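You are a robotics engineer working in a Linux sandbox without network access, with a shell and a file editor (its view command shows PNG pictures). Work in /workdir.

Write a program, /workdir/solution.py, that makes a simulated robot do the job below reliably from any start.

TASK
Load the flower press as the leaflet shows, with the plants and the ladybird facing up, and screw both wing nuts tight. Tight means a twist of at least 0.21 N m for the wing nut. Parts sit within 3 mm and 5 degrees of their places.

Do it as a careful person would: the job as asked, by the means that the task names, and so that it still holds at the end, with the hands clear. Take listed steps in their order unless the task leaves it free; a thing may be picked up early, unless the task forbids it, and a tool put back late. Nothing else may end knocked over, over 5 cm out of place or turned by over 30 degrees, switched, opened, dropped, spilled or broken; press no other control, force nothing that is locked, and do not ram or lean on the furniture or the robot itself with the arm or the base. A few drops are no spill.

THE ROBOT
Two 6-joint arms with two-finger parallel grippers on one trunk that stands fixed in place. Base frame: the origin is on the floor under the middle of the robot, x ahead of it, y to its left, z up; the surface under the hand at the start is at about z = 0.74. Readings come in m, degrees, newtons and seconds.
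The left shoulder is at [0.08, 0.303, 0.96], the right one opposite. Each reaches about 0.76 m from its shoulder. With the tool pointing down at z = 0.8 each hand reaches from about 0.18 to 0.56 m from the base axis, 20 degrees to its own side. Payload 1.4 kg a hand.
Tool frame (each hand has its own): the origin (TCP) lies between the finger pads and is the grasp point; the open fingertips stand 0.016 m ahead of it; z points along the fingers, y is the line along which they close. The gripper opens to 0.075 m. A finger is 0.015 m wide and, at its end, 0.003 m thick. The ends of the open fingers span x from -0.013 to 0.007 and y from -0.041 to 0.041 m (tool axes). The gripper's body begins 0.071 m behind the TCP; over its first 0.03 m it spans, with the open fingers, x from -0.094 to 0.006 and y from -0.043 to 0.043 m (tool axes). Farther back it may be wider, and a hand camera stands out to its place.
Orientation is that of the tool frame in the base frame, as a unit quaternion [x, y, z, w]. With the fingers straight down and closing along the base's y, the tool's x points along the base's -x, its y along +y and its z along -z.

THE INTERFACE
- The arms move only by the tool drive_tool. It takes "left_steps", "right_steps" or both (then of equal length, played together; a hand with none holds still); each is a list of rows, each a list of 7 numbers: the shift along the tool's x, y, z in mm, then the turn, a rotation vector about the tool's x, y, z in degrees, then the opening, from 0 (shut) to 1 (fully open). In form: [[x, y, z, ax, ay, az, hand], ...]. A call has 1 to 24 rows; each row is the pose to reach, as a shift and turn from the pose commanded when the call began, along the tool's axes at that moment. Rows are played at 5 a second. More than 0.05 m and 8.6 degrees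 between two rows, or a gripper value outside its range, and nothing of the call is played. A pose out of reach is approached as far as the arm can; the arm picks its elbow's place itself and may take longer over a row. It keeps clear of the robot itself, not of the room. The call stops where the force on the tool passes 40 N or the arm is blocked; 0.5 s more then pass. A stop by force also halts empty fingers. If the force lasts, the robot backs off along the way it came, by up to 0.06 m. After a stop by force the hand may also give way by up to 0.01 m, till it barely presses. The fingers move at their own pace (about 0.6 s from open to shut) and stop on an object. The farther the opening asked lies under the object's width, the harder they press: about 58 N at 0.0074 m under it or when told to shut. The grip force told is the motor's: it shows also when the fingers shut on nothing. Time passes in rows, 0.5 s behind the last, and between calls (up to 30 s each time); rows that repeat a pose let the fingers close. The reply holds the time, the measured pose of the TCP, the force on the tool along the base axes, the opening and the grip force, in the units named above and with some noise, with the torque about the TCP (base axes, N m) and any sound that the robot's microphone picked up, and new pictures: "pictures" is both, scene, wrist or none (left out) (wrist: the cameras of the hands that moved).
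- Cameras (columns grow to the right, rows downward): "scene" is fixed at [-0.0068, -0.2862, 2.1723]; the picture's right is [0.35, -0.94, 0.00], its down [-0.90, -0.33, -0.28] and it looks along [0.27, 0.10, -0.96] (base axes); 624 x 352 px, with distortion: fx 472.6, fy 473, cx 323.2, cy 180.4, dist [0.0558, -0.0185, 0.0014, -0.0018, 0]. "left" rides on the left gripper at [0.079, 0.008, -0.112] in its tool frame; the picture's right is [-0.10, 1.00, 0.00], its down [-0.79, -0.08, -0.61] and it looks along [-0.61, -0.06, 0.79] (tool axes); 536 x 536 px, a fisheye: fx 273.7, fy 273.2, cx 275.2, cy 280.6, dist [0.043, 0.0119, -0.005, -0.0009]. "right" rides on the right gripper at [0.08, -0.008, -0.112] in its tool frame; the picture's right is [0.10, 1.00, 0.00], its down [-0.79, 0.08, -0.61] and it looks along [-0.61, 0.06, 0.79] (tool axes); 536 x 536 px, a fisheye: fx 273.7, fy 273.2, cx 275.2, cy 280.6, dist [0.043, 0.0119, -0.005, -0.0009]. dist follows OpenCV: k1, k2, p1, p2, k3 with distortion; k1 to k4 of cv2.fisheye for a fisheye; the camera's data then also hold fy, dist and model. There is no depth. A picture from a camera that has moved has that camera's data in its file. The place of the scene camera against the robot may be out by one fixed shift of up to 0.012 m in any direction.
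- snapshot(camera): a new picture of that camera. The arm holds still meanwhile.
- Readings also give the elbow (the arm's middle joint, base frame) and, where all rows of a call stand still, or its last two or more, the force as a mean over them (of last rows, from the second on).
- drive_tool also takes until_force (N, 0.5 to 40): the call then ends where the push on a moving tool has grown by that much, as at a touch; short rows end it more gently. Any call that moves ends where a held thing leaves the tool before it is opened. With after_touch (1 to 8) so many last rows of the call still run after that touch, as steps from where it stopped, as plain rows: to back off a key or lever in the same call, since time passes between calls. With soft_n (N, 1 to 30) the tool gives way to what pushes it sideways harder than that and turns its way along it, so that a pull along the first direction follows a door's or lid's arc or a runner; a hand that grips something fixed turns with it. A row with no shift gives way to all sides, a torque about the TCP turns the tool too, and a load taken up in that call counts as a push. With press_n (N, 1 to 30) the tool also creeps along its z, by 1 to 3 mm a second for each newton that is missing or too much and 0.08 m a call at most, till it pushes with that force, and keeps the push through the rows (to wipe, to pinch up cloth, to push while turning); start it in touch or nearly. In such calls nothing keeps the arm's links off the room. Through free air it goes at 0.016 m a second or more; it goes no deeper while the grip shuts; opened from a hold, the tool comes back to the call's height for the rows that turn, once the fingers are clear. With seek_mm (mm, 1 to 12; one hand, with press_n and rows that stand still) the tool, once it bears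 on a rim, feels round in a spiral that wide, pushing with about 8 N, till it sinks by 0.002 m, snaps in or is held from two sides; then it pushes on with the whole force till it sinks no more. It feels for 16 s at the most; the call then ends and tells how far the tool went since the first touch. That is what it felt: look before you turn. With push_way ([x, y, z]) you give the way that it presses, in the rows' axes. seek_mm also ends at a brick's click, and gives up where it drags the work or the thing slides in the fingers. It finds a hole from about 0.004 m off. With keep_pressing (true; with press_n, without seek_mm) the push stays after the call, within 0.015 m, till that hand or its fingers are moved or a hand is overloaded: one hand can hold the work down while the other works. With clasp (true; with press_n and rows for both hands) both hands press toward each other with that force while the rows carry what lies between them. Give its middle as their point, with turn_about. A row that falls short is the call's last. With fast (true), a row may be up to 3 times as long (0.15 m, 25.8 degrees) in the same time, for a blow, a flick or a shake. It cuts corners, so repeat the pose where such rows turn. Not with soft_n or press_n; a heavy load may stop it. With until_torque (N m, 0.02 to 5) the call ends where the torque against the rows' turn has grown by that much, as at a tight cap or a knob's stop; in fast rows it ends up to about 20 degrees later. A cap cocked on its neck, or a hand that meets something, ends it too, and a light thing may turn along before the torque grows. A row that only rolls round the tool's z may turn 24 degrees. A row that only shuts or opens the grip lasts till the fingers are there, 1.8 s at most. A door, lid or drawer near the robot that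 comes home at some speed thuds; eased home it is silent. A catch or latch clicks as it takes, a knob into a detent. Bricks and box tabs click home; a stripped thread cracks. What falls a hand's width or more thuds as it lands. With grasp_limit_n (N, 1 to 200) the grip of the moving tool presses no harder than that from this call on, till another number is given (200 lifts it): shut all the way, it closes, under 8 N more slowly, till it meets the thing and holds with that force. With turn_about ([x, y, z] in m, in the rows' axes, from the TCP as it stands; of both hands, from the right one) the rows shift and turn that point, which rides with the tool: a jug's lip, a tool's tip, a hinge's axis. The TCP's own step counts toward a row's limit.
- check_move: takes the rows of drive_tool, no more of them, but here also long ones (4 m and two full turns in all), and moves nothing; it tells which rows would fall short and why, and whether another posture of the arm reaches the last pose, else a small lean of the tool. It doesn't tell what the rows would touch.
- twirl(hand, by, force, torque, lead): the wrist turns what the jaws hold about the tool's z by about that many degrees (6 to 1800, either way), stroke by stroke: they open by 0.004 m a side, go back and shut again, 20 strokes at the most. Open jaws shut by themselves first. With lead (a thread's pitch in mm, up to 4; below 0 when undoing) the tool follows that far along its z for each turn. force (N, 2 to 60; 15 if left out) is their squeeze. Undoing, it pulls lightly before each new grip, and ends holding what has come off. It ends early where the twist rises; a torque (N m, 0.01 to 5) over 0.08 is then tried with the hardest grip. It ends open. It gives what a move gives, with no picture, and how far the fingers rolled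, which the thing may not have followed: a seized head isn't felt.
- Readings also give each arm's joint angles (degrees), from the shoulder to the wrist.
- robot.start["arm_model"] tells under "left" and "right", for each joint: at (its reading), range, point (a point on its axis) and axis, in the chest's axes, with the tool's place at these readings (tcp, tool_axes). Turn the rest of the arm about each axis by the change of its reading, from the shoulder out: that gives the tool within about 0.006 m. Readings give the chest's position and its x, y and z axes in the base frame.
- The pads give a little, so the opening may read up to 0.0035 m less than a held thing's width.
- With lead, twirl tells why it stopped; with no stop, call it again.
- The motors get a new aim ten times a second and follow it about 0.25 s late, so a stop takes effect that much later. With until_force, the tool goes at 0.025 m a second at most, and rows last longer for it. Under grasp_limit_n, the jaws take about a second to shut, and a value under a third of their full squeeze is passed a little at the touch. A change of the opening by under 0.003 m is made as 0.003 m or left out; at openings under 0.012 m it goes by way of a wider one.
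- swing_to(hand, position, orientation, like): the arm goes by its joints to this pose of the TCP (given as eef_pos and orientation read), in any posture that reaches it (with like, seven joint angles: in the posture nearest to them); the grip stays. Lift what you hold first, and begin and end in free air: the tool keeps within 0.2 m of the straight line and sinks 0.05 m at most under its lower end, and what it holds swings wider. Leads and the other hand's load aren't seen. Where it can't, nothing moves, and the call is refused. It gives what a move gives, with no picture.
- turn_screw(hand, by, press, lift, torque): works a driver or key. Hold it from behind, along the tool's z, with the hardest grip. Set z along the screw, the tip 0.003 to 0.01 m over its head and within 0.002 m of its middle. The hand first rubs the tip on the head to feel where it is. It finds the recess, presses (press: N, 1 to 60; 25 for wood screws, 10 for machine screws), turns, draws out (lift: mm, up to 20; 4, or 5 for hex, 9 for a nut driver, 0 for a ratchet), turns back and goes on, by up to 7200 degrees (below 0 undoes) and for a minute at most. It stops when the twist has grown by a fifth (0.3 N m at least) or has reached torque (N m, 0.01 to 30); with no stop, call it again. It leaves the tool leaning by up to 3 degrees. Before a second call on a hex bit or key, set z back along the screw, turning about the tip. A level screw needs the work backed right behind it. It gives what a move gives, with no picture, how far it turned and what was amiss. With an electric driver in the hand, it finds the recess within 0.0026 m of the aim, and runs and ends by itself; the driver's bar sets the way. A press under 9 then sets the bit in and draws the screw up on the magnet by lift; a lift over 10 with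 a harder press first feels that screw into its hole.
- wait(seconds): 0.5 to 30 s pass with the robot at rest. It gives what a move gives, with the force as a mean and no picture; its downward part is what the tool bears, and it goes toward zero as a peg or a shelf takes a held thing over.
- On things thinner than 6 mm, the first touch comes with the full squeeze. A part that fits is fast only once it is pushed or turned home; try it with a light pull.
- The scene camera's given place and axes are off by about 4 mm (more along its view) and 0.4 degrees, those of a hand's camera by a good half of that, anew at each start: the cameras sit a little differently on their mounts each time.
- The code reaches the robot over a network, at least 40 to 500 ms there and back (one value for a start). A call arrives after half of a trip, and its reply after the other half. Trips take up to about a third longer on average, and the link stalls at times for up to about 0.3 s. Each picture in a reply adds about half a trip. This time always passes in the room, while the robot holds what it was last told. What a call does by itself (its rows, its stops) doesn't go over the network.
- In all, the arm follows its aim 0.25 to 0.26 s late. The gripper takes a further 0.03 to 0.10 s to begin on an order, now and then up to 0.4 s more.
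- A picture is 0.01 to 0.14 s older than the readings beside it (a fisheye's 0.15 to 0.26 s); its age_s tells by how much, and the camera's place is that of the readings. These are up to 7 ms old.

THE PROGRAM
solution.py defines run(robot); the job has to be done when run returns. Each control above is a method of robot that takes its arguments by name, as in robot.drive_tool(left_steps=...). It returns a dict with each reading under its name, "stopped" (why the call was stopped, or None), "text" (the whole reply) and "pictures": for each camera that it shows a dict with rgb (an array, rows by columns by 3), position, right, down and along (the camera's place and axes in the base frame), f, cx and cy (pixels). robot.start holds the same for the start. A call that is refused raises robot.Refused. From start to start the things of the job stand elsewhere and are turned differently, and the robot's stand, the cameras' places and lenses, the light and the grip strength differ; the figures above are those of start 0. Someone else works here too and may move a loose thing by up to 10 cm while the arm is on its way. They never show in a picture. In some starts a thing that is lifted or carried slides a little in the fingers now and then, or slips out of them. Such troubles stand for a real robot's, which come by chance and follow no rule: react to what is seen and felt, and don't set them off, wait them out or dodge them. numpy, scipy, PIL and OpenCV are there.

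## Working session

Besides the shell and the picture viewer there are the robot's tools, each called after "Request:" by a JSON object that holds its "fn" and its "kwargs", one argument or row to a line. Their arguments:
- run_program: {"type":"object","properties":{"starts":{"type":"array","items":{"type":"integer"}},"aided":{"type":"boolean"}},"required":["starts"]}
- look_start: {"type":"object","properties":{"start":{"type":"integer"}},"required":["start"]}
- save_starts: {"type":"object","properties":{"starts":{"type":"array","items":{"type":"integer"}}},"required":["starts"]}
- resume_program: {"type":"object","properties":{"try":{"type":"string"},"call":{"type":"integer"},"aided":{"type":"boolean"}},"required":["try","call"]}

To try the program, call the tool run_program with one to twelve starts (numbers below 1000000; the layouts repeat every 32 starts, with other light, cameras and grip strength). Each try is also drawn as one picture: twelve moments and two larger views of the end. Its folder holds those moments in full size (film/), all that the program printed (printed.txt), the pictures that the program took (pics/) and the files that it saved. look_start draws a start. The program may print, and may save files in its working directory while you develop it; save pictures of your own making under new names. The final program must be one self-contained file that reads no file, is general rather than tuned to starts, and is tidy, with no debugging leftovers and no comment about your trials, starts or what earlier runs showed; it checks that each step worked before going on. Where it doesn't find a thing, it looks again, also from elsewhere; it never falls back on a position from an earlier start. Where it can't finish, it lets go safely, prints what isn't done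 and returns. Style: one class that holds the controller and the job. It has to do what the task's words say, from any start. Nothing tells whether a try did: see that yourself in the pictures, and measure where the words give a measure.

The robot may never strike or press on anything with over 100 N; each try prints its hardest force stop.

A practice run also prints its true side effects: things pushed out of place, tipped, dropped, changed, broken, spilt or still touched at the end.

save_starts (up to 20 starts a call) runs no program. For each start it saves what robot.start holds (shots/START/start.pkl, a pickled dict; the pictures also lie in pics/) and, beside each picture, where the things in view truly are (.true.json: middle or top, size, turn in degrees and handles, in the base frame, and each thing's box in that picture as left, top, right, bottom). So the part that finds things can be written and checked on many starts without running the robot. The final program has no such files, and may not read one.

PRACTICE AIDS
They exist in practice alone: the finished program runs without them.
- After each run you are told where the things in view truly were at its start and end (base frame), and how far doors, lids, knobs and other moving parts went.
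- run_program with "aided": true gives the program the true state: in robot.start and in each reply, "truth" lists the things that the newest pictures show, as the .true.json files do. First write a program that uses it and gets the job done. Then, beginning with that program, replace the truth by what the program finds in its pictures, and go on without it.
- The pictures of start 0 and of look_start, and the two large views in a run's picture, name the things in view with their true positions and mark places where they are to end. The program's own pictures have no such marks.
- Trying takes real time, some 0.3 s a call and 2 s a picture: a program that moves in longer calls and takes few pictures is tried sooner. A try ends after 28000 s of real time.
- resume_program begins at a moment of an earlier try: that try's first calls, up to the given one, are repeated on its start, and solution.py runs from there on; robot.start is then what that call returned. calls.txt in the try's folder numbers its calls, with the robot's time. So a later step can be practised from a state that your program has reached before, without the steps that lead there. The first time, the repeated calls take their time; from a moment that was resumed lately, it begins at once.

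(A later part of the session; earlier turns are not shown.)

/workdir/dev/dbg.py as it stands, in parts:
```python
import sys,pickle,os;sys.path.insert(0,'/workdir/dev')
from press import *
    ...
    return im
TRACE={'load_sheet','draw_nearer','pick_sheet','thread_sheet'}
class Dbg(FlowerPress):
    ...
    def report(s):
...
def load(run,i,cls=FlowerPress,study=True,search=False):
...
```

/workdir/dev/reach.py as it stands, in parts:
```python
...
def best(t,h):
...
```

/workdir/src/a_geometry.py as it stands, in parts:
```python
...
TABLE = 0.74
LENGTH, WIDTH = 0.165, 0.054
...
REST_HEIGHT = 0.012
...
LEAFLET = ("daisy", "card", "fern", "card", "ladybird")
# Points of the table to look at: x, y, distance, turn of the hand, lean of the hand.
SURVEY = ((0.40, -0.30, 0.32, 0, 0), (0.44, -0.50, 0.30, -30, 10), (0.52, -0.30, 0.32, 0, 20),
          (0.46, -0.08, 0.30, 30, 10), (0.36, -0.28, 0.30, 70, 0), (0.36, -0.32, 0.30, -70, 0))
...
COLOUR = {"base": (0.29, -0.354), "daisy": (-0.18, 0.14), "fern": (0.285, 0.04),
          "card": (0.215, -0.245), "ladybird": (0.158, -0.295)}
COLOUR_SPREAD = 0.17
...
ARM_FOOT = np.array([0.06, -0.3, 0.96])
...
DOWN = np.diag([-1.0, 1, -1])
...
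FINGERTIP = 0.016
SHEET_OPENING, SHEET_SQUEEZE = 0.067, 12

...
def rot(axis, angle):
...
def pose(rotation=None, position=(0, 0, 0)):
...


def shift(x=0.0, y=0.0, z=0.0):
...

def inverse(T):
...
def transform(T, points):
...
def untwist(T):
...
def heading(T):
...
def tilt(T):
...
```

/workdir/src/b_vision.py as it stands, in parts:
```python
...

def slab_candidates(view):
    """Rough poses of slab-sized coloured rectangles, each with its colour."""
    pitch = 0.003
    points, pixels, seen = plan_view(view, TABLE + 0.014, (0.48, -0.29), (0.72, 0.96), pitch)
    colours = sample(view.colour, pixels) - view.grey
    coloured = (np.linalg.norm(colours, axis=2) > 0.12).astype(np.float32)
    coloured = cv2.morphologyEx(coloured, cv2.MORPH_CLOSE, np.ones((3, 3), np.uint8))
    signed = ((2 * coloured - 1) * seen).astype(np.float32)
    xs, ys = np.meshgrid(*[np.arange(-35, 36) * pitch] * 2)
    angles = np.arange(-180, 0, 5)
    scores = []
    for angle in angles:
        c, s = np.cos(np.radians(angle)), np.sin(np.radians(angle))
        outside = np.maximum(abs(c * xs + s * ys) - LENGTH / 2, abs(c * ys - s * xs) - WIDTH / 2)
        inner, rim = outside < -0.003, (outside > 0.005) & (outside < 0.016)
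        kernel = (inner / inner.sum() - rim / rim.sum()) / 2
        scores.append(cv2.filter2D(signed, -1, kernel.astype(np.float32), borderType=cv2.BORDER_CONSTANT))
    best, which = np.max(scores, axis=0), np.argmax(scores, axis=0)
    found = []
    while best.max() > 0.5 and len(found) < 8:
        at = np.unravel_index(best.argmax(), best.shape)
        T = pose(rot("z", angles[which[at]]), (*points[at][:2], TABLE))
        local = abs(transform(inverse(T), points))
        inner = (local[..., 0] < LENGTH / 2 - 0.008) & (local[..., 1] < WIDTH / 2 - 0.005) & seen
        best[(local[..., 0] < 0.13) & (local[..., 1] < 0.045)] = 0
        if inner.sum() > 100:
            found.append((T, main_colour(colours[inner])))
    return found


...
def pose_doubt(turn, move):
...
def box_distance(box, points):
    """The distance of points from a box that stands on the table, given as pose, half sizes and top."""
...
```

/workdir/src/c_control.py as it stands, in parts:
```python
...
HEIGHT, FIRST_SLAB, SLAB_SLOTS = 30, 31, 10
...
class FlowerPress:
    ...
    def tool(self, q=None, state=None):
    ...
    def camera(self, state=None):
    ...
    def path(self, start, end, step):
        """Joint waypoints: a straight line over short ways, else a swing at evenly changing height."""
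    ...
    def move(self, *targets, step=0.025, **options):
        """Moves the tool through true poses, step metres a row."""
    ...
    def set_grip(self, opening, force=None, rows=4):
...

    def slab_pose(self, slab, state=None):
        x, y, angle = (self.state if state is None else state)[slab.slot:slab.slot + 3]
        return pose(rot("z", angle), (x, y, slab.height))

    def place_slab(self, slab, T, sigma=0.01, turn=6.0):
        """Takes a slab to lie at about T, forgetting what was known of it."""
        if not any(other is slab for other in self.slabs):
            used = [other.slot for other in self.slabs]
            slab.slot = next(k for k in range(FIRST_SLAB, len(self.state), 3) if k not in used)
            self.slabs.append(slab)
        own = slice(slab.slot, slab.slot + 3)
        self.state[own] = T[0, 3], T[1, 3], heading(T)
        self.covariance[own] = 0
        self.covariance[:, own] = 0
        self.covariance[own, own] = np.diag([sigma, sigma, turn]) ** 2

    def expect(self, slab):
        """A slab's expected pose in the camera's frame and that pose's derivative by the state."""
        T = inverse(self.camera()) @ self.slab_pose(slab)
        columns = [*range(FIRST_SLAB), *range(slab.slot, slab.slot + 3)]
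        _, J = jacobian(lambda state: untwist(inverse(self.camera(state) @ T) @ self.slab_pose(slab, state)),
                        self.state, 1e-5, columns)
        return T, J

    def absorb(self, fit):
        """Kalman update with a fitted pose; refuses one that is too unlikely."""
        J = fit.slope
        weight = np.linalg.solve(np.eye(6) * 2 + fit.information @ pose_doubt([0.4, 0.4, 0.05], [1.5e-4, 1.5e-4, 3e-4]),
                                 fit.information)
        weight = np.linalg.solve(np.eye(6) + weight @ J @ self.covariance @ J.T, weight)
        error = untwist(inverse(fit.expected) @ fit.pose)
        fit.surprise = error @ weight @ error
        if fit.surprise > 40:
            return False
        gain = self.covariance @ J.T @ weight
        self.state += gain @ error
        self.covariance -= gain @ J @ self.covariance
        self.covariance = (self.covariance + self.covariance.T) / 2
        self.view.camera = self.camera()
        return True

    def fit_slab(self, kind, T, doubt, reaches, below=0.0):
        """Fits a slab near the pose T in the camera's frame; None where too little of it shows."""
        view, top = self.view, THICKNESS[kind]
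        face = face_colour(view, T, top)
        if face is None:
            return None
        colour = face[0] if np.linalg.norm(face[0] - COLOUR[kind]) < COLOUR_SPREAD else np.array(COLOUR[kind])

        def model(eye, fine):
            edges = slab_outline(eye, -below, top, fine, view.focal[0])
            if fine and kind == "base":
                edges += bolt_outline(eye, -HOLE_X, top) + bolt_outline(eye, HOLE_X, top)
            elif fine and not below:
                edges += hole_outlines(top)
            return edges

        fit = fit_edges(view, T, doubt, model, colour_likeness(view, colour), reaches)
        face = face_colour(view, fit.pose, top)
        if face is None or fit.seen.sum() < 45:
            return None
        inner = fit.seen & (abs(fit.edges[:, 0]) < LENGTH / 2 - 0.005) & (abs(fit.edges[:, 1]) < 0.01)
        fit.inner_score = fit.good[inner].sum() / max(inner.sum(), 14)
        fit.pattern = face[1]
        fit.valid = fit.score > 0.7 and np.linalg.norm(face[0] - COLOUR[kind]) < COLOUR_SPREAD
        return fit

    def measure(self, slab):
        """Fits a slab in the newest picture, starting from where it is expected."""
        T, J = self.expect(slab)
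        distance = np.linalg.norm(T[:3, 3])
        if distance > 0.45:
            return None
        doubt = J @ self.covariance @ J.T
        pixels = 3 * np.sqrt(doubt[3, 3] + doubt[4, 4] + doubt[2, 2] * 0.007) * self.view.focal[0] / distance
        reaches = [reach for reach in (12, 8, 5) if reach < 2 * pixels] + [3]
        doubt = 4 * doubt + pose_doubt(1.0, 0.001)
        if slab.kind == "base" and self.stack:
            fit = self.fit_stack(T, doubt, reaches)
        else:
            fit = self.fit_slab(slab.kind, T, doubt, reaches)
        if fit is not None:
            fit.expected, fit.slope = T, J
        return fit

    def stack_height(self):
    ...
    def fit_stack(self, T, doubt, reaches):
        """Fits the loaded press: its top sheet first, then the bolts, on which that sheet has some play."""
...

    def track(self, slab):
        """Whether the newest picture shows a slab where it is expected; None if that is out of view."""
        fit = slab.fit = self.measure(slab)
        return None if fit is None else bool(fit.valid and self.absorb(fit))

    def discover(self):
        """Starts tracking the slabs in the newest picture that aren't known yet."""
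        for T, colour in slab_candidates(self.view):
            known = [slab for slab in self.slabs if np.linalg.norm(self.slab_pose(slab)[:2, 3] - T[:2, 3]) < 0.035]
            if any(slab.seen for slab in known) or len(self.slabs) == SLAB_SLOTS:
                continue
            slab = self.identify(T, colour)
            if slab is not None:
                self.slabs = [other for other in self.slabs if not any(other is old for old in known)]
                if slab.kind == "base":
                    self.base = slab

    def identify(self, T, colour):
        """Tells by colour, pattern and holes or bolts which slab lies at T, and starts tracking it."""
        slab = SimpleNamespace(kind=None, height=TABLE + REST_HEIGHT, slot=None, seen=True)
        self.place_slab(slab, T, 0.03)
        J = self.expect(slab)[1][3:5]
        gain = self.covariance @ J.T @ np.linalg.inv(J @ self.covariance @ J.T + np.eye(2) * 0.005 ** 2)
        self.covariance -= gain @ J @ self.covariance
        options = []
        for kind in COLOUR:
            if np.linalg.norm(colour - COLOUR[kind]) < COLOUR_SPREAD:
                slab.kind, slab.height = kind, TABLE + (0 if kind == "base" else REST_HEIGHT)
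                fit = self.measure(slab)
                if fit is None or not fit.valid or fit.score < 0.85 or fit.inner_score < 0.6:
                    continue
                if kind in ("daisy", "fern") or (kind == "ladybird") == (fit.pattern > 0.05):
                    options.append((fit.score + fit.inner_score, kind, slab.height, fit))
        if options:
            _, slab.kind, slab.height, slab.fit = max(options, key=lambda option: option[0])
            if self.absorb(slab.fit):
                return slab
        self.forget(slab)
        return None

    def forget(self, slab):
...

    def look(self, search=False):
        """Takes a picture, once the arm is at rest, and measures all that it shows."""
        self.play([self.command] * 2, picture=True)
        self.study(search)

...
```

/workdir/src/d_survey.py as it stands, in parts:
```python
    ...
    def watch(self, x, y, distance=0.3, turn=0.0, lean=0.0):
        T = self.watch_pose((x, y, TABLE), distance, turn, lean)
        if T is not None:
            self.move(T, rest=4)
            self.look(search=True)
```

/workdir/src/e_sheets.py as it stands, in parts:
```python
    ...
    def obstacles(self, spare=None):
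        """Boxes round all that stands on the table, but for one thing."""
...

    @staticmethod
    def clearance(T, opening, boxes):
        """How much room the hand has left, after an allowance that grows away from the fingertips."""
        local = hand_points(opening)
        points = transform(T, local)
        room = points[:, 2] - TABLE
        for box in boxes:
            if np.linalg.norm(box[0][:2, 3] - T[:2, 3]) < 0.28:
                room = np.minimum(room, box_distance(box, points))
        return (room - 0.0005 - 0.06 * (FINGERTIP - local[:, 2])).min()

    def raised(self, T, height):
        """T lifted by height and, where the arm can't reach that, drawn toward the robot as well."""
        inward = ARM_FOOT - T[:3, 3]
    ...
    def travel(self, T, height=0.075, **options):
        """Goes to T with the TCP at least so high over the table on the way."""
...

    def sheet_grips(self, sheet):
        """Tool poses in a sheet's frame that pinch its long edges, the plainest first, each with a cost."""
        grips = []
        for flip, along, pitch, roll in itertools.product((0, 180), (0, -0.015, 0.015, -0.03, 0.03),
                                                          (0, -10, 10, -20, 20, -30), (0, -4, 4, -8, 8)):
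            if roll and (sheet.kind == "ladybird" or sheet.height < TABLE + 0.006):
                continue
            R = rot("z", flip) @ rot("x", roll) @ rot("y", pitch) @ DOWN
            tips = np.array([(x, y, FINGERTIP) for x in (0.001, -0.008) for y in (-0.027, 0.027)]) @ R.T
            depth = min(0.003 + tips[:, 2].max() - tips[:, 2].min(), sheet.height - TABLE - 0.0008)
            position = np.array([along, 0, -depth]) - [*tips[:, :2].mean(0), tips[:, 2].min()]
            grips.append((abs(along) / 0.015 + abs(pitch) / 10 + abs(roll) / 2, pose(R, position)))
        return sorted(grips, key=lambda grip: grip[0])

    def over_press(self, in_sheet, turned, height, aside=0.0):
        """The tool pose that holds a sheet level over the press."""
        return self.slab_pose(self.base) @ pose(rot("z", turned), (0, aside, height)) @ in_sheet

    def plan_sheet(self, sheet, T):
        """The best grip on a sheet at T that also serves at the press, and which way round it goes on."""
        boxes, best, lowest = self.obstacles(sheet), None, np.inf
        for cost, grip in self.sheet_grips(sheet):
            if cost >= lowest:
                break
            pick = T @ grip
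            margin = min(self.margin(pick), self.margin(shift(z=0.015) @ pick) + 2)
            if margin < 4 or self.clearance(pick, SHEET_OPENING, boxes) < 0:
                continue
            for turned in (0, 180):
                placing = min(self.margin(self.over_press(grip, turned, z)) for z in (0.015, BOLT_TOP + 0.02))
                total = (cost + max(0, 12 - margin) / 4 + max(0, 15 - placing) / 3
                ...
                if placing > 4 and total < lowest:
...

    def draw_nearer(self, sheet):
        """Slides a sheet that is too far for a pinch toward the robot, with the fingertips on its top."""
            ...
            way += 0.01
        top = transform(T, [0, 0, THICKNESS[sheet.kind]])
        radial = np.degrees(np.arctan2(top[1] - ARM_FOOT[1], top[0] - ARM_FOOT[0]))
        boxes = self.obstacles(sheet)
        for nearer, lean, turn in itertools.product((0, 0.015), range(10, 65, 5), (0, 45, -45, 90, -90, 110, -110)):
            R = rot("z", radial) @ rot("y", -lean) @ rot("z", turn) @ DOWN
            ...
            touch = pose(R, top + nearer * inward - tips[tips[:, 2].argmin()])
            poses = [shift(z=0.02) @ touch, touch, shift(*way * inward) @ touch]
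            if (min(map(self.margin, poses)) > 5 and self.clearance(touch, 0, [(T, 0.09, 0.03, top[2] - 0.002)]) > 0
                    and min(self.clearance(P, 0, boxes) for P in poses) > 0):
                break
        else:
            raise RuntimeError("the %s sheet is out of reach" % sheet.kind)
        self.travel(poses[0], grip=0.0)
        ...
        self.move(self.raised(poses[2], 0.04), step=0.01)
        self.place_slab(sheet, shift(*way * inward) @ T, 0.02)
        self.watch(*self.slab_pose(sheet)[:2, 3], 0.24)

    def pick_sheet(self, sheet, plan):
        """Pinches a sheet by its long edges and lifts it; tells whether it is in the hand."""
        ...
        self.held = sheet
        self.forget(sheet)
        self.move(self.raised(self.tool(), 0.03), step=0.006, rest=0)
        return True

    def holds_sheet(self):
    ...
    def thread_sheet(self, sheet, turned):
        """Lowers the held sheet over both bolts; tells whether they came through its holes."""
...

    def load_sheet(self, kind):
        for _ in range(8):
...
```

View /workdir/view/a.jpg

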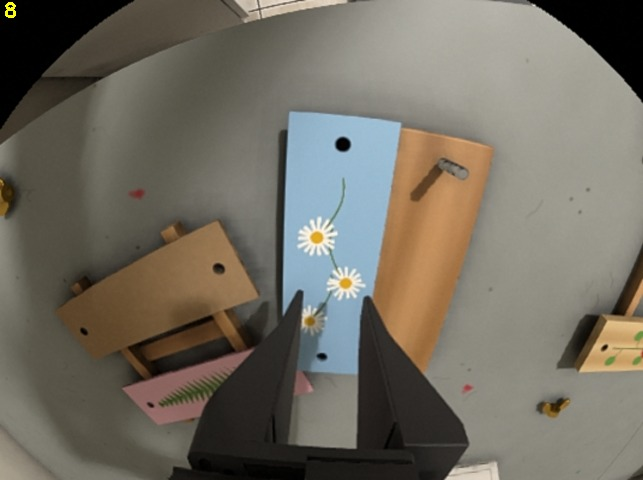

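```bash
cd /workdir; python - <<'E'
f='src/c_control.py';s=open(f).read()
a=s.index('    def slab_pose(');b=s.index('    def expect(')
s=s[:a]+'''    def slab_pose(self, slab, state=None):
        x, y, angle = (self.state if state is None else state)[slab.slot:slab.slot + 3]
        return pose(rot("z", angle) @ slab.lean, (x, y, slab.height))

    def place_slab(self, slab, T, sigma=0.01, turn=6.0):
        """Takes a slab to lie at about T, forgetting what was known of it."""
        if not any(other is slab for other in self.slabs):
            used = [other.slot for other in self.slabs]
            slab.slot = next(k for k in range(FIRST_SLAB, len(self.state), 3) if k not in used)
            self.slabs.append(slab)
        slab.height, slab.lean = T[2, 3], rot("z", -heading(T)) @ T[:3, :3]
        own = slice(slab.slot, slab.slot + 3)
        self.state[own] = T[0, 3], T[1, 3], heading(T)
        self.covariance[own] = 0
        self.covariance[:, own] = 0
        self.covariance[own, own] = np.diag([sigma, sigma, turn]) ** 2

    def forget(self, slab):
        self.slabs = [other for other in self.slabs if other is not slab]

'''+s[b:]
a=s.index('    def absorb(');b=s.index('    def fit_slab(')
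s=s[:a]+'''    def compare(self, slab, fit):
        """How unlikely a fitted pose is for a slab, with the Kalman gain and what it applies to."""
        expected, J = self.expect(slab)
        floor = pose_doubt([0.4, 0.4, 0.05], [1.5e-4, 1.5e-4, 3e-4])
        weight = np.linalg.solve(2 * np.eye(6) + fit.information @ floor, fit.information)
        weight = np.linalg.solve(np.eye(6) + weight @ J @ self.covariance @ J.T, weight)
        error = untwist(inverse(expected) @ fit.pose)
        return error @ weight @ error, self.covariance @ J.T @ weight, error, J

    def absorb(self, slab, fit):
        """Learns from a fit. A sheet that doesn't lie flat only takes the pose found."""
        if not slab.flat:
            self.place_slab(slab, self.view.camera @ fit.pose, 0.003, 2.0)
            return True
        fit.surprise, gain, error, J = self.compare(slab, fit)
        if fit.surprise > 40:
            return False
        self.state += gain @ error
        self.covariance -= gain @ J @ self.covariance
        self.covariance = (self.covariance + self.covariance.T) / 2
        self.view.camera = self.camera()
        return True

'''+s[b:]
s=s.replace('''    def measure(self, slab):''','''    def measure(self, slab, loosely=False):''')
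s=s.replace('''        doubt = J @ self.covariance @ J.T
        pixels''','''        doubt = J @ self.covariance @ J.T
        if loosely or not slab.flat:
            doubt += pose_doubt([4, 2, 1], [0.002, 0.002, 0.005])
        pixels''')
s=s.replace('''            fit = self.fit_stack(T, doubt, reaches)
        else:
            fit = self.fit_slab(slab.kind, T, doubt, reaches)
        if fit is not None:
            fit.expected, fit.slope = T, J
        return fit
''','''            return self.fit_stack(T, doubt, reaches)
        return self.fit_slab(slab.kind, T, doubt, reaches)
''')
a=s.index('    def track(');b=s.index('    def look(')
s=s[:a]+'''    def track(self, slab):
        """Whether the newest picture shows a slab where it is expected; None if that is out of view."""
        fit = slab.fit = self.measure(slab)
        if fit is not None and fit.valid and self.absorb(slab, fit):
            slab.misses = 0
            return True
        slab.misses += fit is not None
        return None if fit is None else False

    def wanted(self, kind):
        """How many slabs of a kind should be lying about."""
        if kind == "base":
            return 1
        return LEAFLET[len(self.stack):].count(kind) - (self.held is not None and self.held.kind == kind)

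    def discover(self):
        """Looks in the newest picture for the slabs that aren't known or weren't where they should be."""
        missing = [kind for kind in COLOUR
                   if sum(slab.kind == kind and not slab.misses for slab in self.slabs) < self.wanted(kind)]
        shown = {kind: self.stack[-1] if kind == "base" and self.stack else kind for kind in missing}
        for target in [None] * bool(missing) + sorted(set(shown.values())):
            for T, colour in slab_candidates(self.view, COLOUR.get(target)):
                kinds = [kind for kind in missing if np.linalg.norm(colour - COLOUR[shown[kind]]) < COLOUR_SPREAD
                         and sum(slab.kind == kind and not slab.misses for slab in self.slabs) < self.wanted(kind)]
                taken = any(slab.seen and np.linalg.norm(self.slab_pose(slab)[:2, 3] - T[:2, 3]) < 0.015
                            for slab in self.slabs)
                if kinds and not taken:
                    self.identify(T, kinds, shown)

    def identify(self, T, kinds, shown):
        """Tells by pattern and by holes or bolts which slab lies at T, and starts tracking it."""
        slab = SimpleNamespace(kind=None, flat=True, seen=True, misses=0)
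        options = []
        for kind in kinds:
            slab.kind = kind
            self.place_slab(slab, shift(z=0 if kind == "base" else REST_HEIGHT) @ T, 0.004, 3.0)
            fit = self.measure(slab, loosely=kind != "base")
            if fit is None or not fit.valid or fit.score < 0.8 or fit.inner_score < 0.6:
                continue
            if shown[kind] in ("daisy", "fern") or (shown[kind] == "ladybird") == (fit.pattern > 0.05):
                options.append((fit.score + fit.inner_score + 0.2 * (kind == "base" and bool(self.stack)), kind, fit))
        if not options:
            self.forget(slab)
            return
        _, slab.kind, slab.fit = max(options, key=lambda option: option[0])
        found = self.view.camera @ slab.fit.pose
        surprises = {}
        for height in (0,) if slab.kind == "base" else (REST_HEIGHT, 0):
            self.place_slab(slab, pose(rot("z", heading(found)), (*found[:2, 3], TABLE + height)), 0.03)
            surprises[height] = self.compare(slab, slab.fit)[0] + 3 * (height == 0 and slab.kind != "base")
        height = min(surprises, key=surprises.get)
        self.place_slab(slab, pose(rot("z", heading(found)), (*found[:2, 3], TABLE + height)), 0.03)
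        slab.flat = surprises[height] < 30
        others = [other for other in self.slabs if other is not slab and other.kind == slab.kind]
        twin = any(other.seen and np.linalg.norm(self.slab_pose(other)[:2, 3] - found[:2, 3]) < 0.015 for other in others)
        if twin or not slab.flat and (slab.kind == "base" or not -0.004 < found[2, 3] - TABLE < 0.05 or tilt(found) > 40):
            self.forget(slab)
            return
        self.absorb(slab, slab.fit)
        if len(others) >= self.wanted(slab.kind):
            self.forget(max(others, key=lambda other: other.misses))
        if slab.kind == "base":
            self.base = slab

'''+s[b:]
open(f,'w').write(s)

f='src/b_vision.py';s=open(f).read()
s=s.replace('''def slab_candidates(view):
    """Rough poses of slab-sized coloured rectangles, each with its colour."""''','''def slab_candidates(view, target):
    """Rough poses of slab-sized rectangles of a target colour, or of any colour, each with its colour."""''')
s=s.replace('''    coloured = (np.linalg.norm(colours, axis=2) > 0.12).astype(np.float32)
''','''    coloured = np.linalg.norm(colours, axis=2) > 0.12
    if target is not None:
        coloured &= np.linalg.norm(colours - target, axis=2) < 0.11
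    coloured = coloured.astype(np.float32)
''')
s=s.replace("while best.max() > 0.5 and len(found) < 8:","while best.max() > 0.4 and len(found) < 8:")
s=s.replace("best[(local[..., 0] < 0.13) & (local[..., 1] < 0.045)] = 0","best[(local[..., 0] < 0.1) & (local[..., 1] < 0.03)] = 0")
open(f,'w').write(s)

f='src/d_survey.py';s=open(f).read()
s+='''    def search(self, found, near=None):
        """Looks near a place from several sides, then all over the table, until found() gives something."""
        views = [] if near is None else [(*near, 0.24, 0, 0), (*near, 0.28, 60, 0), (*near, 0.28, -60, 0)]
        closer = [(x, y, 0.24, turn, 0) for x, turn in ((0.3, 0), (0.45, 40), (0.6, -20)) for y in (-0.55, -0.3, -0.05)]
        for view in (*views, *SURVEY, *closer):
            if found():
                break
            self.watch(*view)
        return found()

    def find_slabs(self, kind, near=None):
        slabs = self.search(lambda: [slab for slab in self.slabs if slab.kind == kind and slab.misses < 2], near)
        if not slabs:
            raise RuntimeError("the %s can't be found" % NAMES[kind])
        return slabs

'''
s=s.replace("            self.move(T, rest=4)\n","            self.travel(T)\n")
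open(f,'w').write(s)
f='src/a_geometry.py';s=open(f).read()
s=s.replace('# Points of the table','NAMES = {"base": "press", "daisy": "daisy blotter", "fern": "fern blotter", "card": "corrugated card",\n         "ladybird": "ladybird board"}\n# Points of the table').replace("0.067, 12","0.067, 15")
open(f,'w').write(s)

f='src/e_sheets.py';s=open(f).read()
a=s.index('    def sheet_grips(');b=s.index('    def over_press(')
s=s[:a]+'''    @staticmethod
    def sheet_grips(depth, rolls):
        """Tool poses in a sheet's frame that pinch its long edges, the plainest first, each with a cost."""
        grips = []
        for flip, along, pitch, roll in itertools.product((0, 180), (0, -0.015, 0.015, -0.03, 0.03),
                                                          (0, -10, 10, -20, 20, -30), rolls):
            R = rot("z", flip) @ rot("x", roll) @ rot("y", pitch) @ DOWN
            tips = np.array([(x, y, FINGERTIP) for x in (0.001, -0.008) for y in (-0.027, 0.027)]) @ R.T
            position = np.array([along, 0, -depth - abs(roll) * 0.0005]) - [*tips[:, :2].mean(0), tips[:, 2].min()]
            grips.append((abs(along) / 0.015 + abs(pitch) / 10 + abs(roll) / 2, pose(R, position)))
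        return sorted(grips, key=lambda grip: grip[0])

'''+s[b:]
s=s.replace('''        for cost, grip in self.sheet_grips(sheet):
''','''        under = T[2, 3] - TABLE - abs(T[2, 1]) * WIDTH / 2
        rolls = (0, -4, 4, -8, 8) if under > 0.01 and sheet.kind != "ladybird" else (0,)
        for cost, grip in self.sheet_grips(min(0.005 if sheet.kind != "ladybird" else 0.002, under - 0.0002), rolls):
''')
s=s.replace("if margin < 4 or self.clearance(pick, SHEET_OPENING, boxes) < 0:","if margin < 4 or self.clearance(shift(z=0.002) @ pick, SHEET_OPENING, boxes) < 0:")
a=s.index('    def draw_nearer(');b=s.index('        top = transform(T, [0, 0, THICK')
s=s[:a]+'''    def slide_way(self, sheet):
        """The shortest slide that brings a sheet where it can be pinched well and meets nothing on the way."""
        T = self.slab_pose(sheet)
        on_rest = sheet.flat and sheet.height > TABLE + 0.006
        level = pose(rot("z", heading(T)), (*T[:2, 3], sheet.height if on_rest else TABLE))
        outline = np.array([(x, y, 0.001) for x in np.linspace(-1, 1, 17) * LENGTH / 2 for y in (-0.027, 0, 0.027)])
        boxes = self.obstacles(sheet)

        def overlap(way):
            points = transform(shift(*way) @ level, outline)
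            return sum((box_distance(box, points) < 0).sum() for box in boxes)

        ways = [length * rot("z", heading(T) + angle)[:, 0] for length in np.arange(0.02, 0.19, 0.01)
                for angle in ((90, -90) if on_rest else range(0, 360, 30))]
        free = [way for way in ways if not overlap(way)
                and max(overlap(share * way) for share in (0.25, 0.5, 0.75)) <= overlap(0 * way)]
        for way in free:
            plan = self.plan_sheet(sheet, shift(*way * (1 - 0.012 / np.linalg.norm(way))) @ level)
            if plan is not None and plan.cost < 7:
                return way
        usable = [way for way in free if self.plan_sheet(sheet, shift(*way) @ level) is not None]
        return usable[-1] if usable else None

    def slide_sheet(self, sheet, way):
        """Slides a sheet along with the shut fingertips on its top."""
        T = self.slab_pose(sheet)
        inward = T[:3, 1] * np.sign((ARM_FOOT - T[:3, 3]) @ T[:3, 1])
'''+s[b:]
s=s.replace("poses = [shift(z=0.02) @ touch, touch, shift(*way * inward) @ touch]","poses = [shift(z=0.02) @ touch, touch, shift(*way) @ touch]")
s=s.replace("range(10, 65, 5)","range(0, 65, 5)").replace('''"the %s sheet is out of reach" % sheet.kind''','''"the %s is out of reach" % NAMES[sheet.kind]''')
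s=s.replace("self.clearance(touch, 0, [(T, 0.09, 0.03, top[2] - 0.002)]) > 0","self.clearance(touch, 0, [(pose(None, top), 0.03, 0.03, top[2] - 0.002)]) > 0")
s=s.replace("min(self.clearance(P, 0, boxes) for P in poses) > 0):","min(self.clearance(shift(z=0.003) @ P, 0, boxes) for P in poses) > 0):")
s=s.replace('''        self.place_slab(sheet, shift(*way * inward) @ T, 0.02)
        self.watch(*self.slab_pose(sheet)[:2, 3], 0.24)
''','''        self.forget(sheet)
        self.watch(*(T[:2, 3] + way[:2]), 0.22)
''')
a=s.index('    def load_sheet(')
s=s[:a]+'''    def sits_on_press(self, kind):
        """Looks whether the press now has this sheet on top, flat and on both bolts."""
        self.stack.append(kind)
        self.place_slab(self.base, self.slab_pose(self.base), 0.003, 2.0)
        self.look()
        for turn in (0, 60):
            if self.base.seen and self.base.fit.inner_score > 0.5:
                return True
            self.watch(*self.slab_pose(self.base)[:2, 3], 0.2, turn)
        if self.base.seen:
            return True
        self.stack.pop()
        return False

    def load_sheet(self, kind):
        near, failed_picks = None, 0
        for _ in range(14):
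            sheet = min(self.find_slabs(kind, near), key=lambda slab: self.slab_pose(slab)[1, 3])
            near = self.slab_pose(sheet)[:2, 3]
            plan = self.plan_sheet(sheet, self.slab_pose(sheet))
            if plan is None or plan.cost > 8 or failed_picks > 1:
                way = self.slide_way(sheet)
                if way is not None:
                    self.slide_sheet(sheet, way)
                    failed_picks = 0
                    continue
                if plan is None:
                    raise RuntimeError("the %s can't be got at" % NAMES[kind])
            if not self.pick_sheet(sheet, plan):
                failed_picks += bool(sheet.seen)
                self.forget(sheet)
                continue
            threaded = self.thread_sheet(sheet, plan.turned)
            near = self.tool()[:2, 3]
            if not threaded and self.holds_sheet():
                raise RuntimeError("the %s doesn't go onto the bolts" % NAMES[kind])
            self.set_grip(0.063)
            self.held = None
            self.move(self.raised(self.tool(), 0.04), step=0.008, rest=4)
            if np.linalg.norm(near - self.slab_pose(self.base)[:2, 3]) < 0.045 and self.sits_on_press(kind):
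                self.turned = plan.turned if self.turned is None else self.turned
                return
        raise RuntimeError("the %s couldn't be loaded" % NAMES[kind])

'''
open(f,'w').write(s)
s=open('/workdir/dev/dbg.py').read()
s=s.replace("'draw_nearer',","'slide_way','slide_sheet','sits_on_press',")
s+='''def restore(robot,path):
    p=Dbg(robot) if 'right' in (robot.start.get('pictures') or {}) else Dbg.__new__(Dbg)
    p.__dict__.update(pickle.load(open(path,'rb')));p.robot=robot
    return p
'''
open('/workdir/dev/dbg.py','w').write(s)
E
python dev/build.py
cat > solution.py <<'E'
import sys;sys.path.insert(0,'/workdir/dev')
from dbg import *
def run(robot):
    p=restore(robot,'/workdir/runs/015_start0/d/8.pkl')
    for b in p.slabs: b.lean=np.eye(3);b.flat=True;b.misses=0
    p.held=None;p.set_grip(.067)
    p.find_slabs('daisy',p.tool()[:2,3]);p.report()
    try:
        for k in LEAFLET: p.load_sheet(k)
    finally:
        p.report()
        pickle.dump({k:v for k,v in p.__dict__.items() if k not in('robot','view')},open('end.pkl','wb'))
E
```

```text
(no output)
```

Request:
{"fn": "resume_program", "kwargs": {
  "try": "015_start0",
  "call": 22
}}

```text
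start 0: the program crashed; ended at 142 s after 37 calls; force stops 0; side effects: press card is still touched; picture: runs/016_start0/film.png
truly, at the start (base frame, m): flower press base middle [0.423, -0.284, 0.762], turned 166.0 degrees; daisy blotter middle [0.424, -0.038, 0.753], turned -100.0 degrees; corrugated card middle [0.411, -0.466, 0.754], turned -79.0 degrees; fern blotter middle [0.5, -0.449, 0.753], turned -79.0 degrees; corrugated card middle [0.335, -0.022, 0.754], turned -100.0 degrees; ladybird board middle [0.512, -0.054, 0.756], turned -100.0 degrees; wing nut middle [0.588, -0.135, 0.747], turned -91.0 degrees; wing nut middle [0.302, -0.557, 0.747], turned -14.0 degrees; stubby screwdriver middle [0.283, 0.271, 0.792], turned 86.0 degrees; cross screw middle [0.283, 0.33, 0.752], turned 110.0 degrees; cross screw middle [0.283, 0.37, 0.752], turned 90.0 degrees; fittings stand middle [0.283, 0.379, 0.758], turned -90.0 degrees; name plate middle [0.283, 0.475, 0.762], turned -90.0 degrees; dinosaur stand middle [0.414, 0.42, 0.748], turned -90.0 degrees; orange rib middle [0.428, 0.185, 0.793], turned 0.0 degrees; tail spike piece middle [0.382, 0.185, 0.768], turned 0.0 degrees
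truly, at the end (base frame, m): flower press base middle [0.423, -0.284, 0.762], turned 166.0 degrees; daisy blotter middle [0.423, -0.284, 0.755], turned 166.0 degrees; corrugated card middle [0.411, -0.331, 0.804], turned -14.0 degrees; fern blotter middle [0.5, -0.449, 0.753], turned -79.0 degrees; corrugated card middle [0.335, -0.022, 0.754], turned -100.0 degrees; ladybird board middle [0.512, -0.054, 0.756], turned -100.0 degrees; wing nut middle [0.588, -0.135, 0.747], turned -91.0 degrees; wing nut middle [0.302, -0.557, 0.747], turned -14.0 degrees; drying rest middle [0.455, -0.458, 0.746], turned -79.0 degrees; stubby screwdriver middle [0.283, 0.271, 0.792], turned 86.0 degrees; cross screw middle [0.283, 0.33, 0.752], turned 110.0 degrees; cross screw middle [0.283, 0.37, 0.752], turned 90.0 degrees; fittings stand middle [0.283, 0.379, 0.758], turned -90.0 degrees; name plate middle [0.283, 0.475, 0.762], turned -90.0 degrees; dinosaur stand middle [0.414, 0.42, 0.748], turned -90.0 degrees; orange rib middle [0.428, 0.185, 0.793], turned 0.0 degrees
Traceback (most recent call last):
  File "solution.py", line 9, in run
    for k in LEAFLET: p.load_sheet(k)
                      ~~~~~~~~~~~~^^^
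  File "/workdir/dev/dbg.py", line 39, in g
    say('>',n,s.calls,*[getattr(x,'kind',x if isinstance(x,(str,int,float)) else '') for x in a]);r=f(*a,**k)
                                                                                                    ~^^^^^^^^
  File "/workdir/dev/press.py", line 1122, in load_sheet
    raise RuntimeError("the %s doesn't go onto the bolts" % NAMES[kind])
RuntimeError: the corrugated card doesn't go onto the bolts
```

```bash
cd /workdir; grep -v "^  call" runs/016_start0/log.txt | cut -c1-130 | head -70
```

```text
PIC 8 call 25 base:False(0.50,-1) ladybird:True(0.96,2) card:None fern:True(0.90,0) card:True(0.96,1) daisy:True(0.98,16)
    base (432.4 -283.8 740.0 | h-14.31 rx0.00 ry-0.00)
    ladybird (521.0 -53.8 752.0 | h-100.17 rx0.00 ry-0.00)
    card (344.0 -22.0 752.0 | h-100.08 rx0.00 ry-0.00)
    fern (509.0 -448.9 752.0 | h-78.89 rx0.00 ry-0.00)
    card (420.8 -466.2 752.0 | h-78.89 rx0.00 ry-0.00)
    daisy (417.9 -333.5 752.0 | h-14.18 rx0.00 ry-0.00)
   off [-0.38 -0.55  0.84 -3.22 -1.45 -3.07] sag [ 0.00  0.11  0.08  0.37  0.74  0.00] play [-0.15 -0.04 -0.03 -0.06 -0.14 -0.03] 
   mount [-0.09 -0.09 -0.03 -0.67  0.85 -0.01] +- [ 0.11  0.20  0.24  0.77  0.97  1.13] h -0.2 lag [-0.39 -1.23 -0.97 -0.52 -0.63 
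> load_sheet 25 daisy
> pick_sheet 25 daisy 
PIC 9 call 27 base:False(0.48,-1) ladybird:True(0.99,8) card:None fern:None card:True(1.00,5) daisy:True(0.99,8)
< pick_sheet 37 True
> thread_sheet 37 daisy 0
PIC 10 call 39 base:True(1.00,3) ladybird:True(1.00,1) card:None fern:None card:True(1.00,2) daisy:True(0.97,-1)
PIC 11 call 41 base:None ladybird:True(0.97,0) card:None fern:True(1.00,0) card:True(0.99,1) daisy:True(0.98,-1)
< thread_sheet 48 True
> sits_on_press 50 daisy
PIC 12 call 51 base:True(0.99,3) ladybird:True(0.98,1) card:None fern:True(1.00,0) card:True(0.99,3)
< sits_on_press 51 True
< load_sheet 51 None
> load_sheet 51 card
> pick_sheet 51 card 
PIC 13 call 53 base:None ladybird:None card:None fern:True(0.98,1) card:True(0.98,3)
< pick_sheet 57 True
> thread_sheet 57 card 0
PIC 14 call 59 base:None ladybird:True(0.98,0) card:None fern:None card:True(0.99,-1)
< thread_sheet 59 False
    base (432.7 -284.1 740.0 | h-14.23 rx0.00 ry-0.00)
    ladybird (520.8 -53.5 752.0 | h-100.11 rx0.00 ry-0.00)
    card (343.8 -21.8 752.0 | h-100.02 rx0.00 ry-0.00)
    fern (509.1 -448.5 752.0 | h-78.86 rx0.00 ry-0.00)
   off [-0.37 -0.65  0.84 -3.18 -1.51 -3.11] sag [ 0.00  0.10  0.08  0.35  0.81  0.00] play [-0.16 -0.02 -0.03 -0.04 -0.13 -0.03] 
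   mount [-0.06 -0.11 -0.05 -0.68  0.94  0.02] +- [ 0.10  0.19  0.23  0.73  0.83  1.02] h -0.9 lag [-0.34 -1.38 -0.85 -0.58 -0.63 
```

```bash
cd /workdir && ls && wc -l src/*.py dev/*.py && cat src/a_geometry.py
```

```text
dev
pics
runs
shots
solution.py
src
start0
view
   180 src/a_geometry.py
   278 src/b_vision.py
   397 src/c_control.py
    37 src/d_survey.py
   238 src/e_sheets.py
     4 dev/build.py
    32 dev/cal1.py
    38 dev/cal2.py
    30 dev/cal3.py
    23 dev/cam.py
    32 dev/col.py
    58 dev/dbg.py
    18 dev/f1.py
     8 dev/f2.py
    65 dev/fit0.py
    37 dev/kin.py
    21 dev/kin0.py
    17 dev/mont.py
  1130 dev/press.py
     9 dev/ramp.py
    27 dev/reach.py
    41 dev/rob.py
    16 dev/sh.py
    12 dev/show.py
    12 dev/t1.py
    11 dev/tab.py
     7 dev/truth.py
   127 dev/vis.py
     8 dev/z1.py
  2913 total
"""Loads the flower press with the right hand and screws its two wing nuts tight.

The hand's camera finds every part. Its pictures also calibrate the arm, whose readings are
several degrees off, and every step is checked in a new picture before the next one begins.
Lengths are in metres, angles in degrees, poses are 4 x 4 matrices in the base frame.
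"""
import itertools
from types import SimpleNamespace

import cv2
import numpy as np
from scipy.spatial.transform import Rotation

# The parts. A slab's frame lies in the middle of its underside, with x through both holes.
TABLE = 0.74
LENGTH, WIDTH = 0.165, 0.054
HOLE_X, HOLE_RADIUS = 0.068, 0.00375
BOLT_RADIUS, BOLT_TOP = 0.003, 0.045
REST_HEIGHT = 0.012
THICKNESS = {"base": 0.012, "daisy": 0.003, "fern": 0.003, "card": 0.004, "ladybird": 0.009}
LEAFLET = ("daisy", "card", "fern", "card", "ladybird")
NAMES = {"base": "press", "daisy": "daisy blotter", "fern": "fern blotter", "card": "corrugated card",
         "ladybird": "ladybird board"}
# Points of the table to look at: x, y, distance, turn of the hand, lean of the hand.
SURVEY = ((0.40, -0.30, 0.32, 0, 0), (0.44, -0.50, 0.30, -30, 10), (0.52, -0.30, 0.32, 0, 20),
          (0.46, -0.08, 0.30, 30, 10), (0.36, -0.28, 0.30, 70, 0), (0.36, -0.32, 0.30, -70, 0))
# Colours as (log R/G, log B/G) against the grey table.
COLOUR = {"base": (0.29, -0.354), "daisy": (-0.18, 0.14), "fern": (0.285, 0.04),
          "card": (0.215, -0.245), "ladybird": (0.158, -0.295)}
COLOUR_SPREAD = 0.17

# The right arm.
ARM_FOOT = np.array([0.06, -0.3, 0.96])
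WRIST_TO_TCP = np.array([0.044, 0.0, 0.1663])
JOINT_LOW = np.array([-148.0, -88.0, 20.0, -88.0, 2.0, -118.0])
JOINT_HIGH = np.array([173.0, 118.0, 175.0, 88.0, 178.0, 118.0])
FLANGE = np.array([[0.0, 0, 1], [0, 1, 0], [-1, 0, 0]])
DOWN = np.diag([-1.0, 1, -1])
FULL_OPENING = 0.075
FINGERTIP = 0.016
SHEET_OPENING, SHEET_SQUEEZE = 0.067, 15


# ---------------------------------------------------------------- poses and kinematics

def rot(axis, angle):
    c, s = np.cos(np.radians(angle)), np.sin(np.radians(angle))
    if axis == "x":
        return np.array([[1, 0, 0], [0, c, -s], [0, s, c]])
    if axis == "y":
        return np.array([[c, 0, s], [0, 1, 0], [-s, 0, c]])
    return np.array([[c, -s, 0], [s, c, 0], [0, 0, 1]])


def pose(rotation=None, position=(0, 0, 0)):
    T = np.eye(4)
    if rotation is not None:
        T[:3, :3] = rotation
    T[:3, 3] = position
    return T


def shift(x=0.0, y=0.0, z=0.0):
    return pose(None, (x, y, z))


def inverse(T):
    return pose(T[:3, :3].T, -T[:3, :3].T @ T[:3, 3])


def transform(T, points):
    return np.asarray(points) @ T[:3, :3].T + T[:3, 3]


def twist(x):
    """The pose for a rotation vector in radians followed by a shift."""
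    return pose(cv2.Rodrigues(np.array(x[:3], float))[0], x[3:])


def untwist(T):
    return np.r_[Rotation.from_matrix(T[:3, :3]).as_rotvec(), T[:3, 3]]


def heading(T):
    return np.degrees(np.arctan2(T[1, 0], T[0, 0]))


def tilt(T):
    return np.degrees(np.arccos(np.clip(T[2, 2], -1, 1)))


def wrap(angle, period=360.0):
    return (angle + period / 2) % period - period / 2


def arm_points(q):
    """Shoulder, elbow, forearm end and wrist centre, and the tool's pose, at joint angles q."""
    plane = rot("z", q[0])
    forearm = q[1] + q[2] - 90
    shoulder = ARM_FOOT + plane @ [0.02, 0, 0]
    elbow = shoulder + plane @ rot("y", q[1]) @ [0, 0, 0.264]
    end = elbow + plane @ rot("y", forearm) @ [0.245, 0, 0.06]
    last = plane @ rot("y", forearm + q[3])
    wrist = end + 0.074 * last[:, 0]
    R = last @ rot("z", 90 - q[4]) @ rot("x", q[5]) @ FLANGE
    return (shoulder, elbow, end, wrist), pose(R, wrist + R @ WRIST_TO_TCP)


def forward(q):
    return arm_points(q)[1]


def backward(T):
    """The joint angles of a tool pose, or None where it is too far away."""
    w = T[:3, 3] - T[:3, :3] @ WRIST_TO_TCP - ARM_FOOT
    q1 = np.degrees(np.arctan2(w[1], w[0]))
    M = rot("z", -q1) @ T[:3, :3] @ FLANGE.T
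    pitch = np.degrees(np.arctan2(-M[2, 0], M[0, 0]))
    lean = np.degrees(np.arcsin(np.clip(M[1, 0], -1, 1)))
    N = rot("z", -lean) @ rot("y", -pitch) @ M
    r = np.hypot(w[0], w[1]) - 0.02 - 0.074 * np.cos(np.radians(pitch))
    z = w[2] + 0.074 * np.sin(np.radians(pitch))
    upper, lower = 0.264, np.hypot(0.245, 0.06)
    cosine = (r * r + z * z - upper ** 2 - lower ** 2) / (2 * upper * lower)
    if abs(cosine) > 1:
        return None
    bend = np.arccos(cosine)
    q2 = np.degrees(np.arctan2(r, z) - np.arctan2(lower * np.sin(bend), upper + lower * cosine))
    q3 = np.degrees(bend + np.arctan2(0.06, 0.245))
    q6 = np.degrees(np.arctan2(N[2, 1], N[1, 1]))
    return np.array([q1, q2, q3, pitch - (q2 + q3 - 90), 90 - lean, q6])


def joint_margin(q):
    return -99.0 if q is None else min((q - JOINT_LOW).min(), (JOINT_HIGH - q).min())


def gravity_torques(q):
    """Roughly what the arm's weight puts on each joint, in N m."""
    (shoulder, elbow, end, wrist), T = arm_points(q)
    side = rot("z", q[0])[:, 1]
    lean_axis = np.cross(side, wrist - end) / 0.074
    masses = ((1.0, (shoulder + elbow) / 2), (1.0, (elbow + end) / 2),
              (0.45, 0.3 * end + 0.7 * wrist), (1.0, wrist + 0.048 * T[:3, 2]))
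    torques = np.zeros(6)
    for j, (point, axis) in enumerate(((shoulder, side), (elbow, side), (end, side), (wrist, lean_axis))):
        lever = sum(mass * (centre - point) for mass, centre in masses[j:])
        torques[j + 1] = 9.81 * (lever[0] * axis[1] - lever[1] * axis[0])
    return torques


def jacobian(function, x, step, columns=None):
    """A function's value and its numerical derivative."""
    value = function(x)
    J = np.zeros((len(value), len(x)))
    for k in range(len(x)) if columns is None else columns:
        moved = x.copy()
        moved[k] += step
        J[:, k] = (function(moved) - value) / step
    return value, J


def read_tool(reply):
    return pose(Rotation.from_quat(reply["right_orientation"]).as_matrix(), reply["right_eef_pos"])


def read_joints(reply):
    """The joint angles that agree best with all the rounded readings of a reply."""
    told, tool = np.delete(reply["right_joint angles"], 2), read_tool(reply)

    def misfit(q):
        points, T = arm_points(q)
        error = untwist(inverse(tool) @ T)
        return np.r_[(q - told) / 0.04, error[:3] / 7e-4, error[3:] / 7e-5,
                     (points[1] - reply["right_elbow"]) / 2e-4]

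    error, J = jacobian(misfit, told, 1e-3)
    return told - np.linalg.lstsq(J, error, rcond=None)[0]
```

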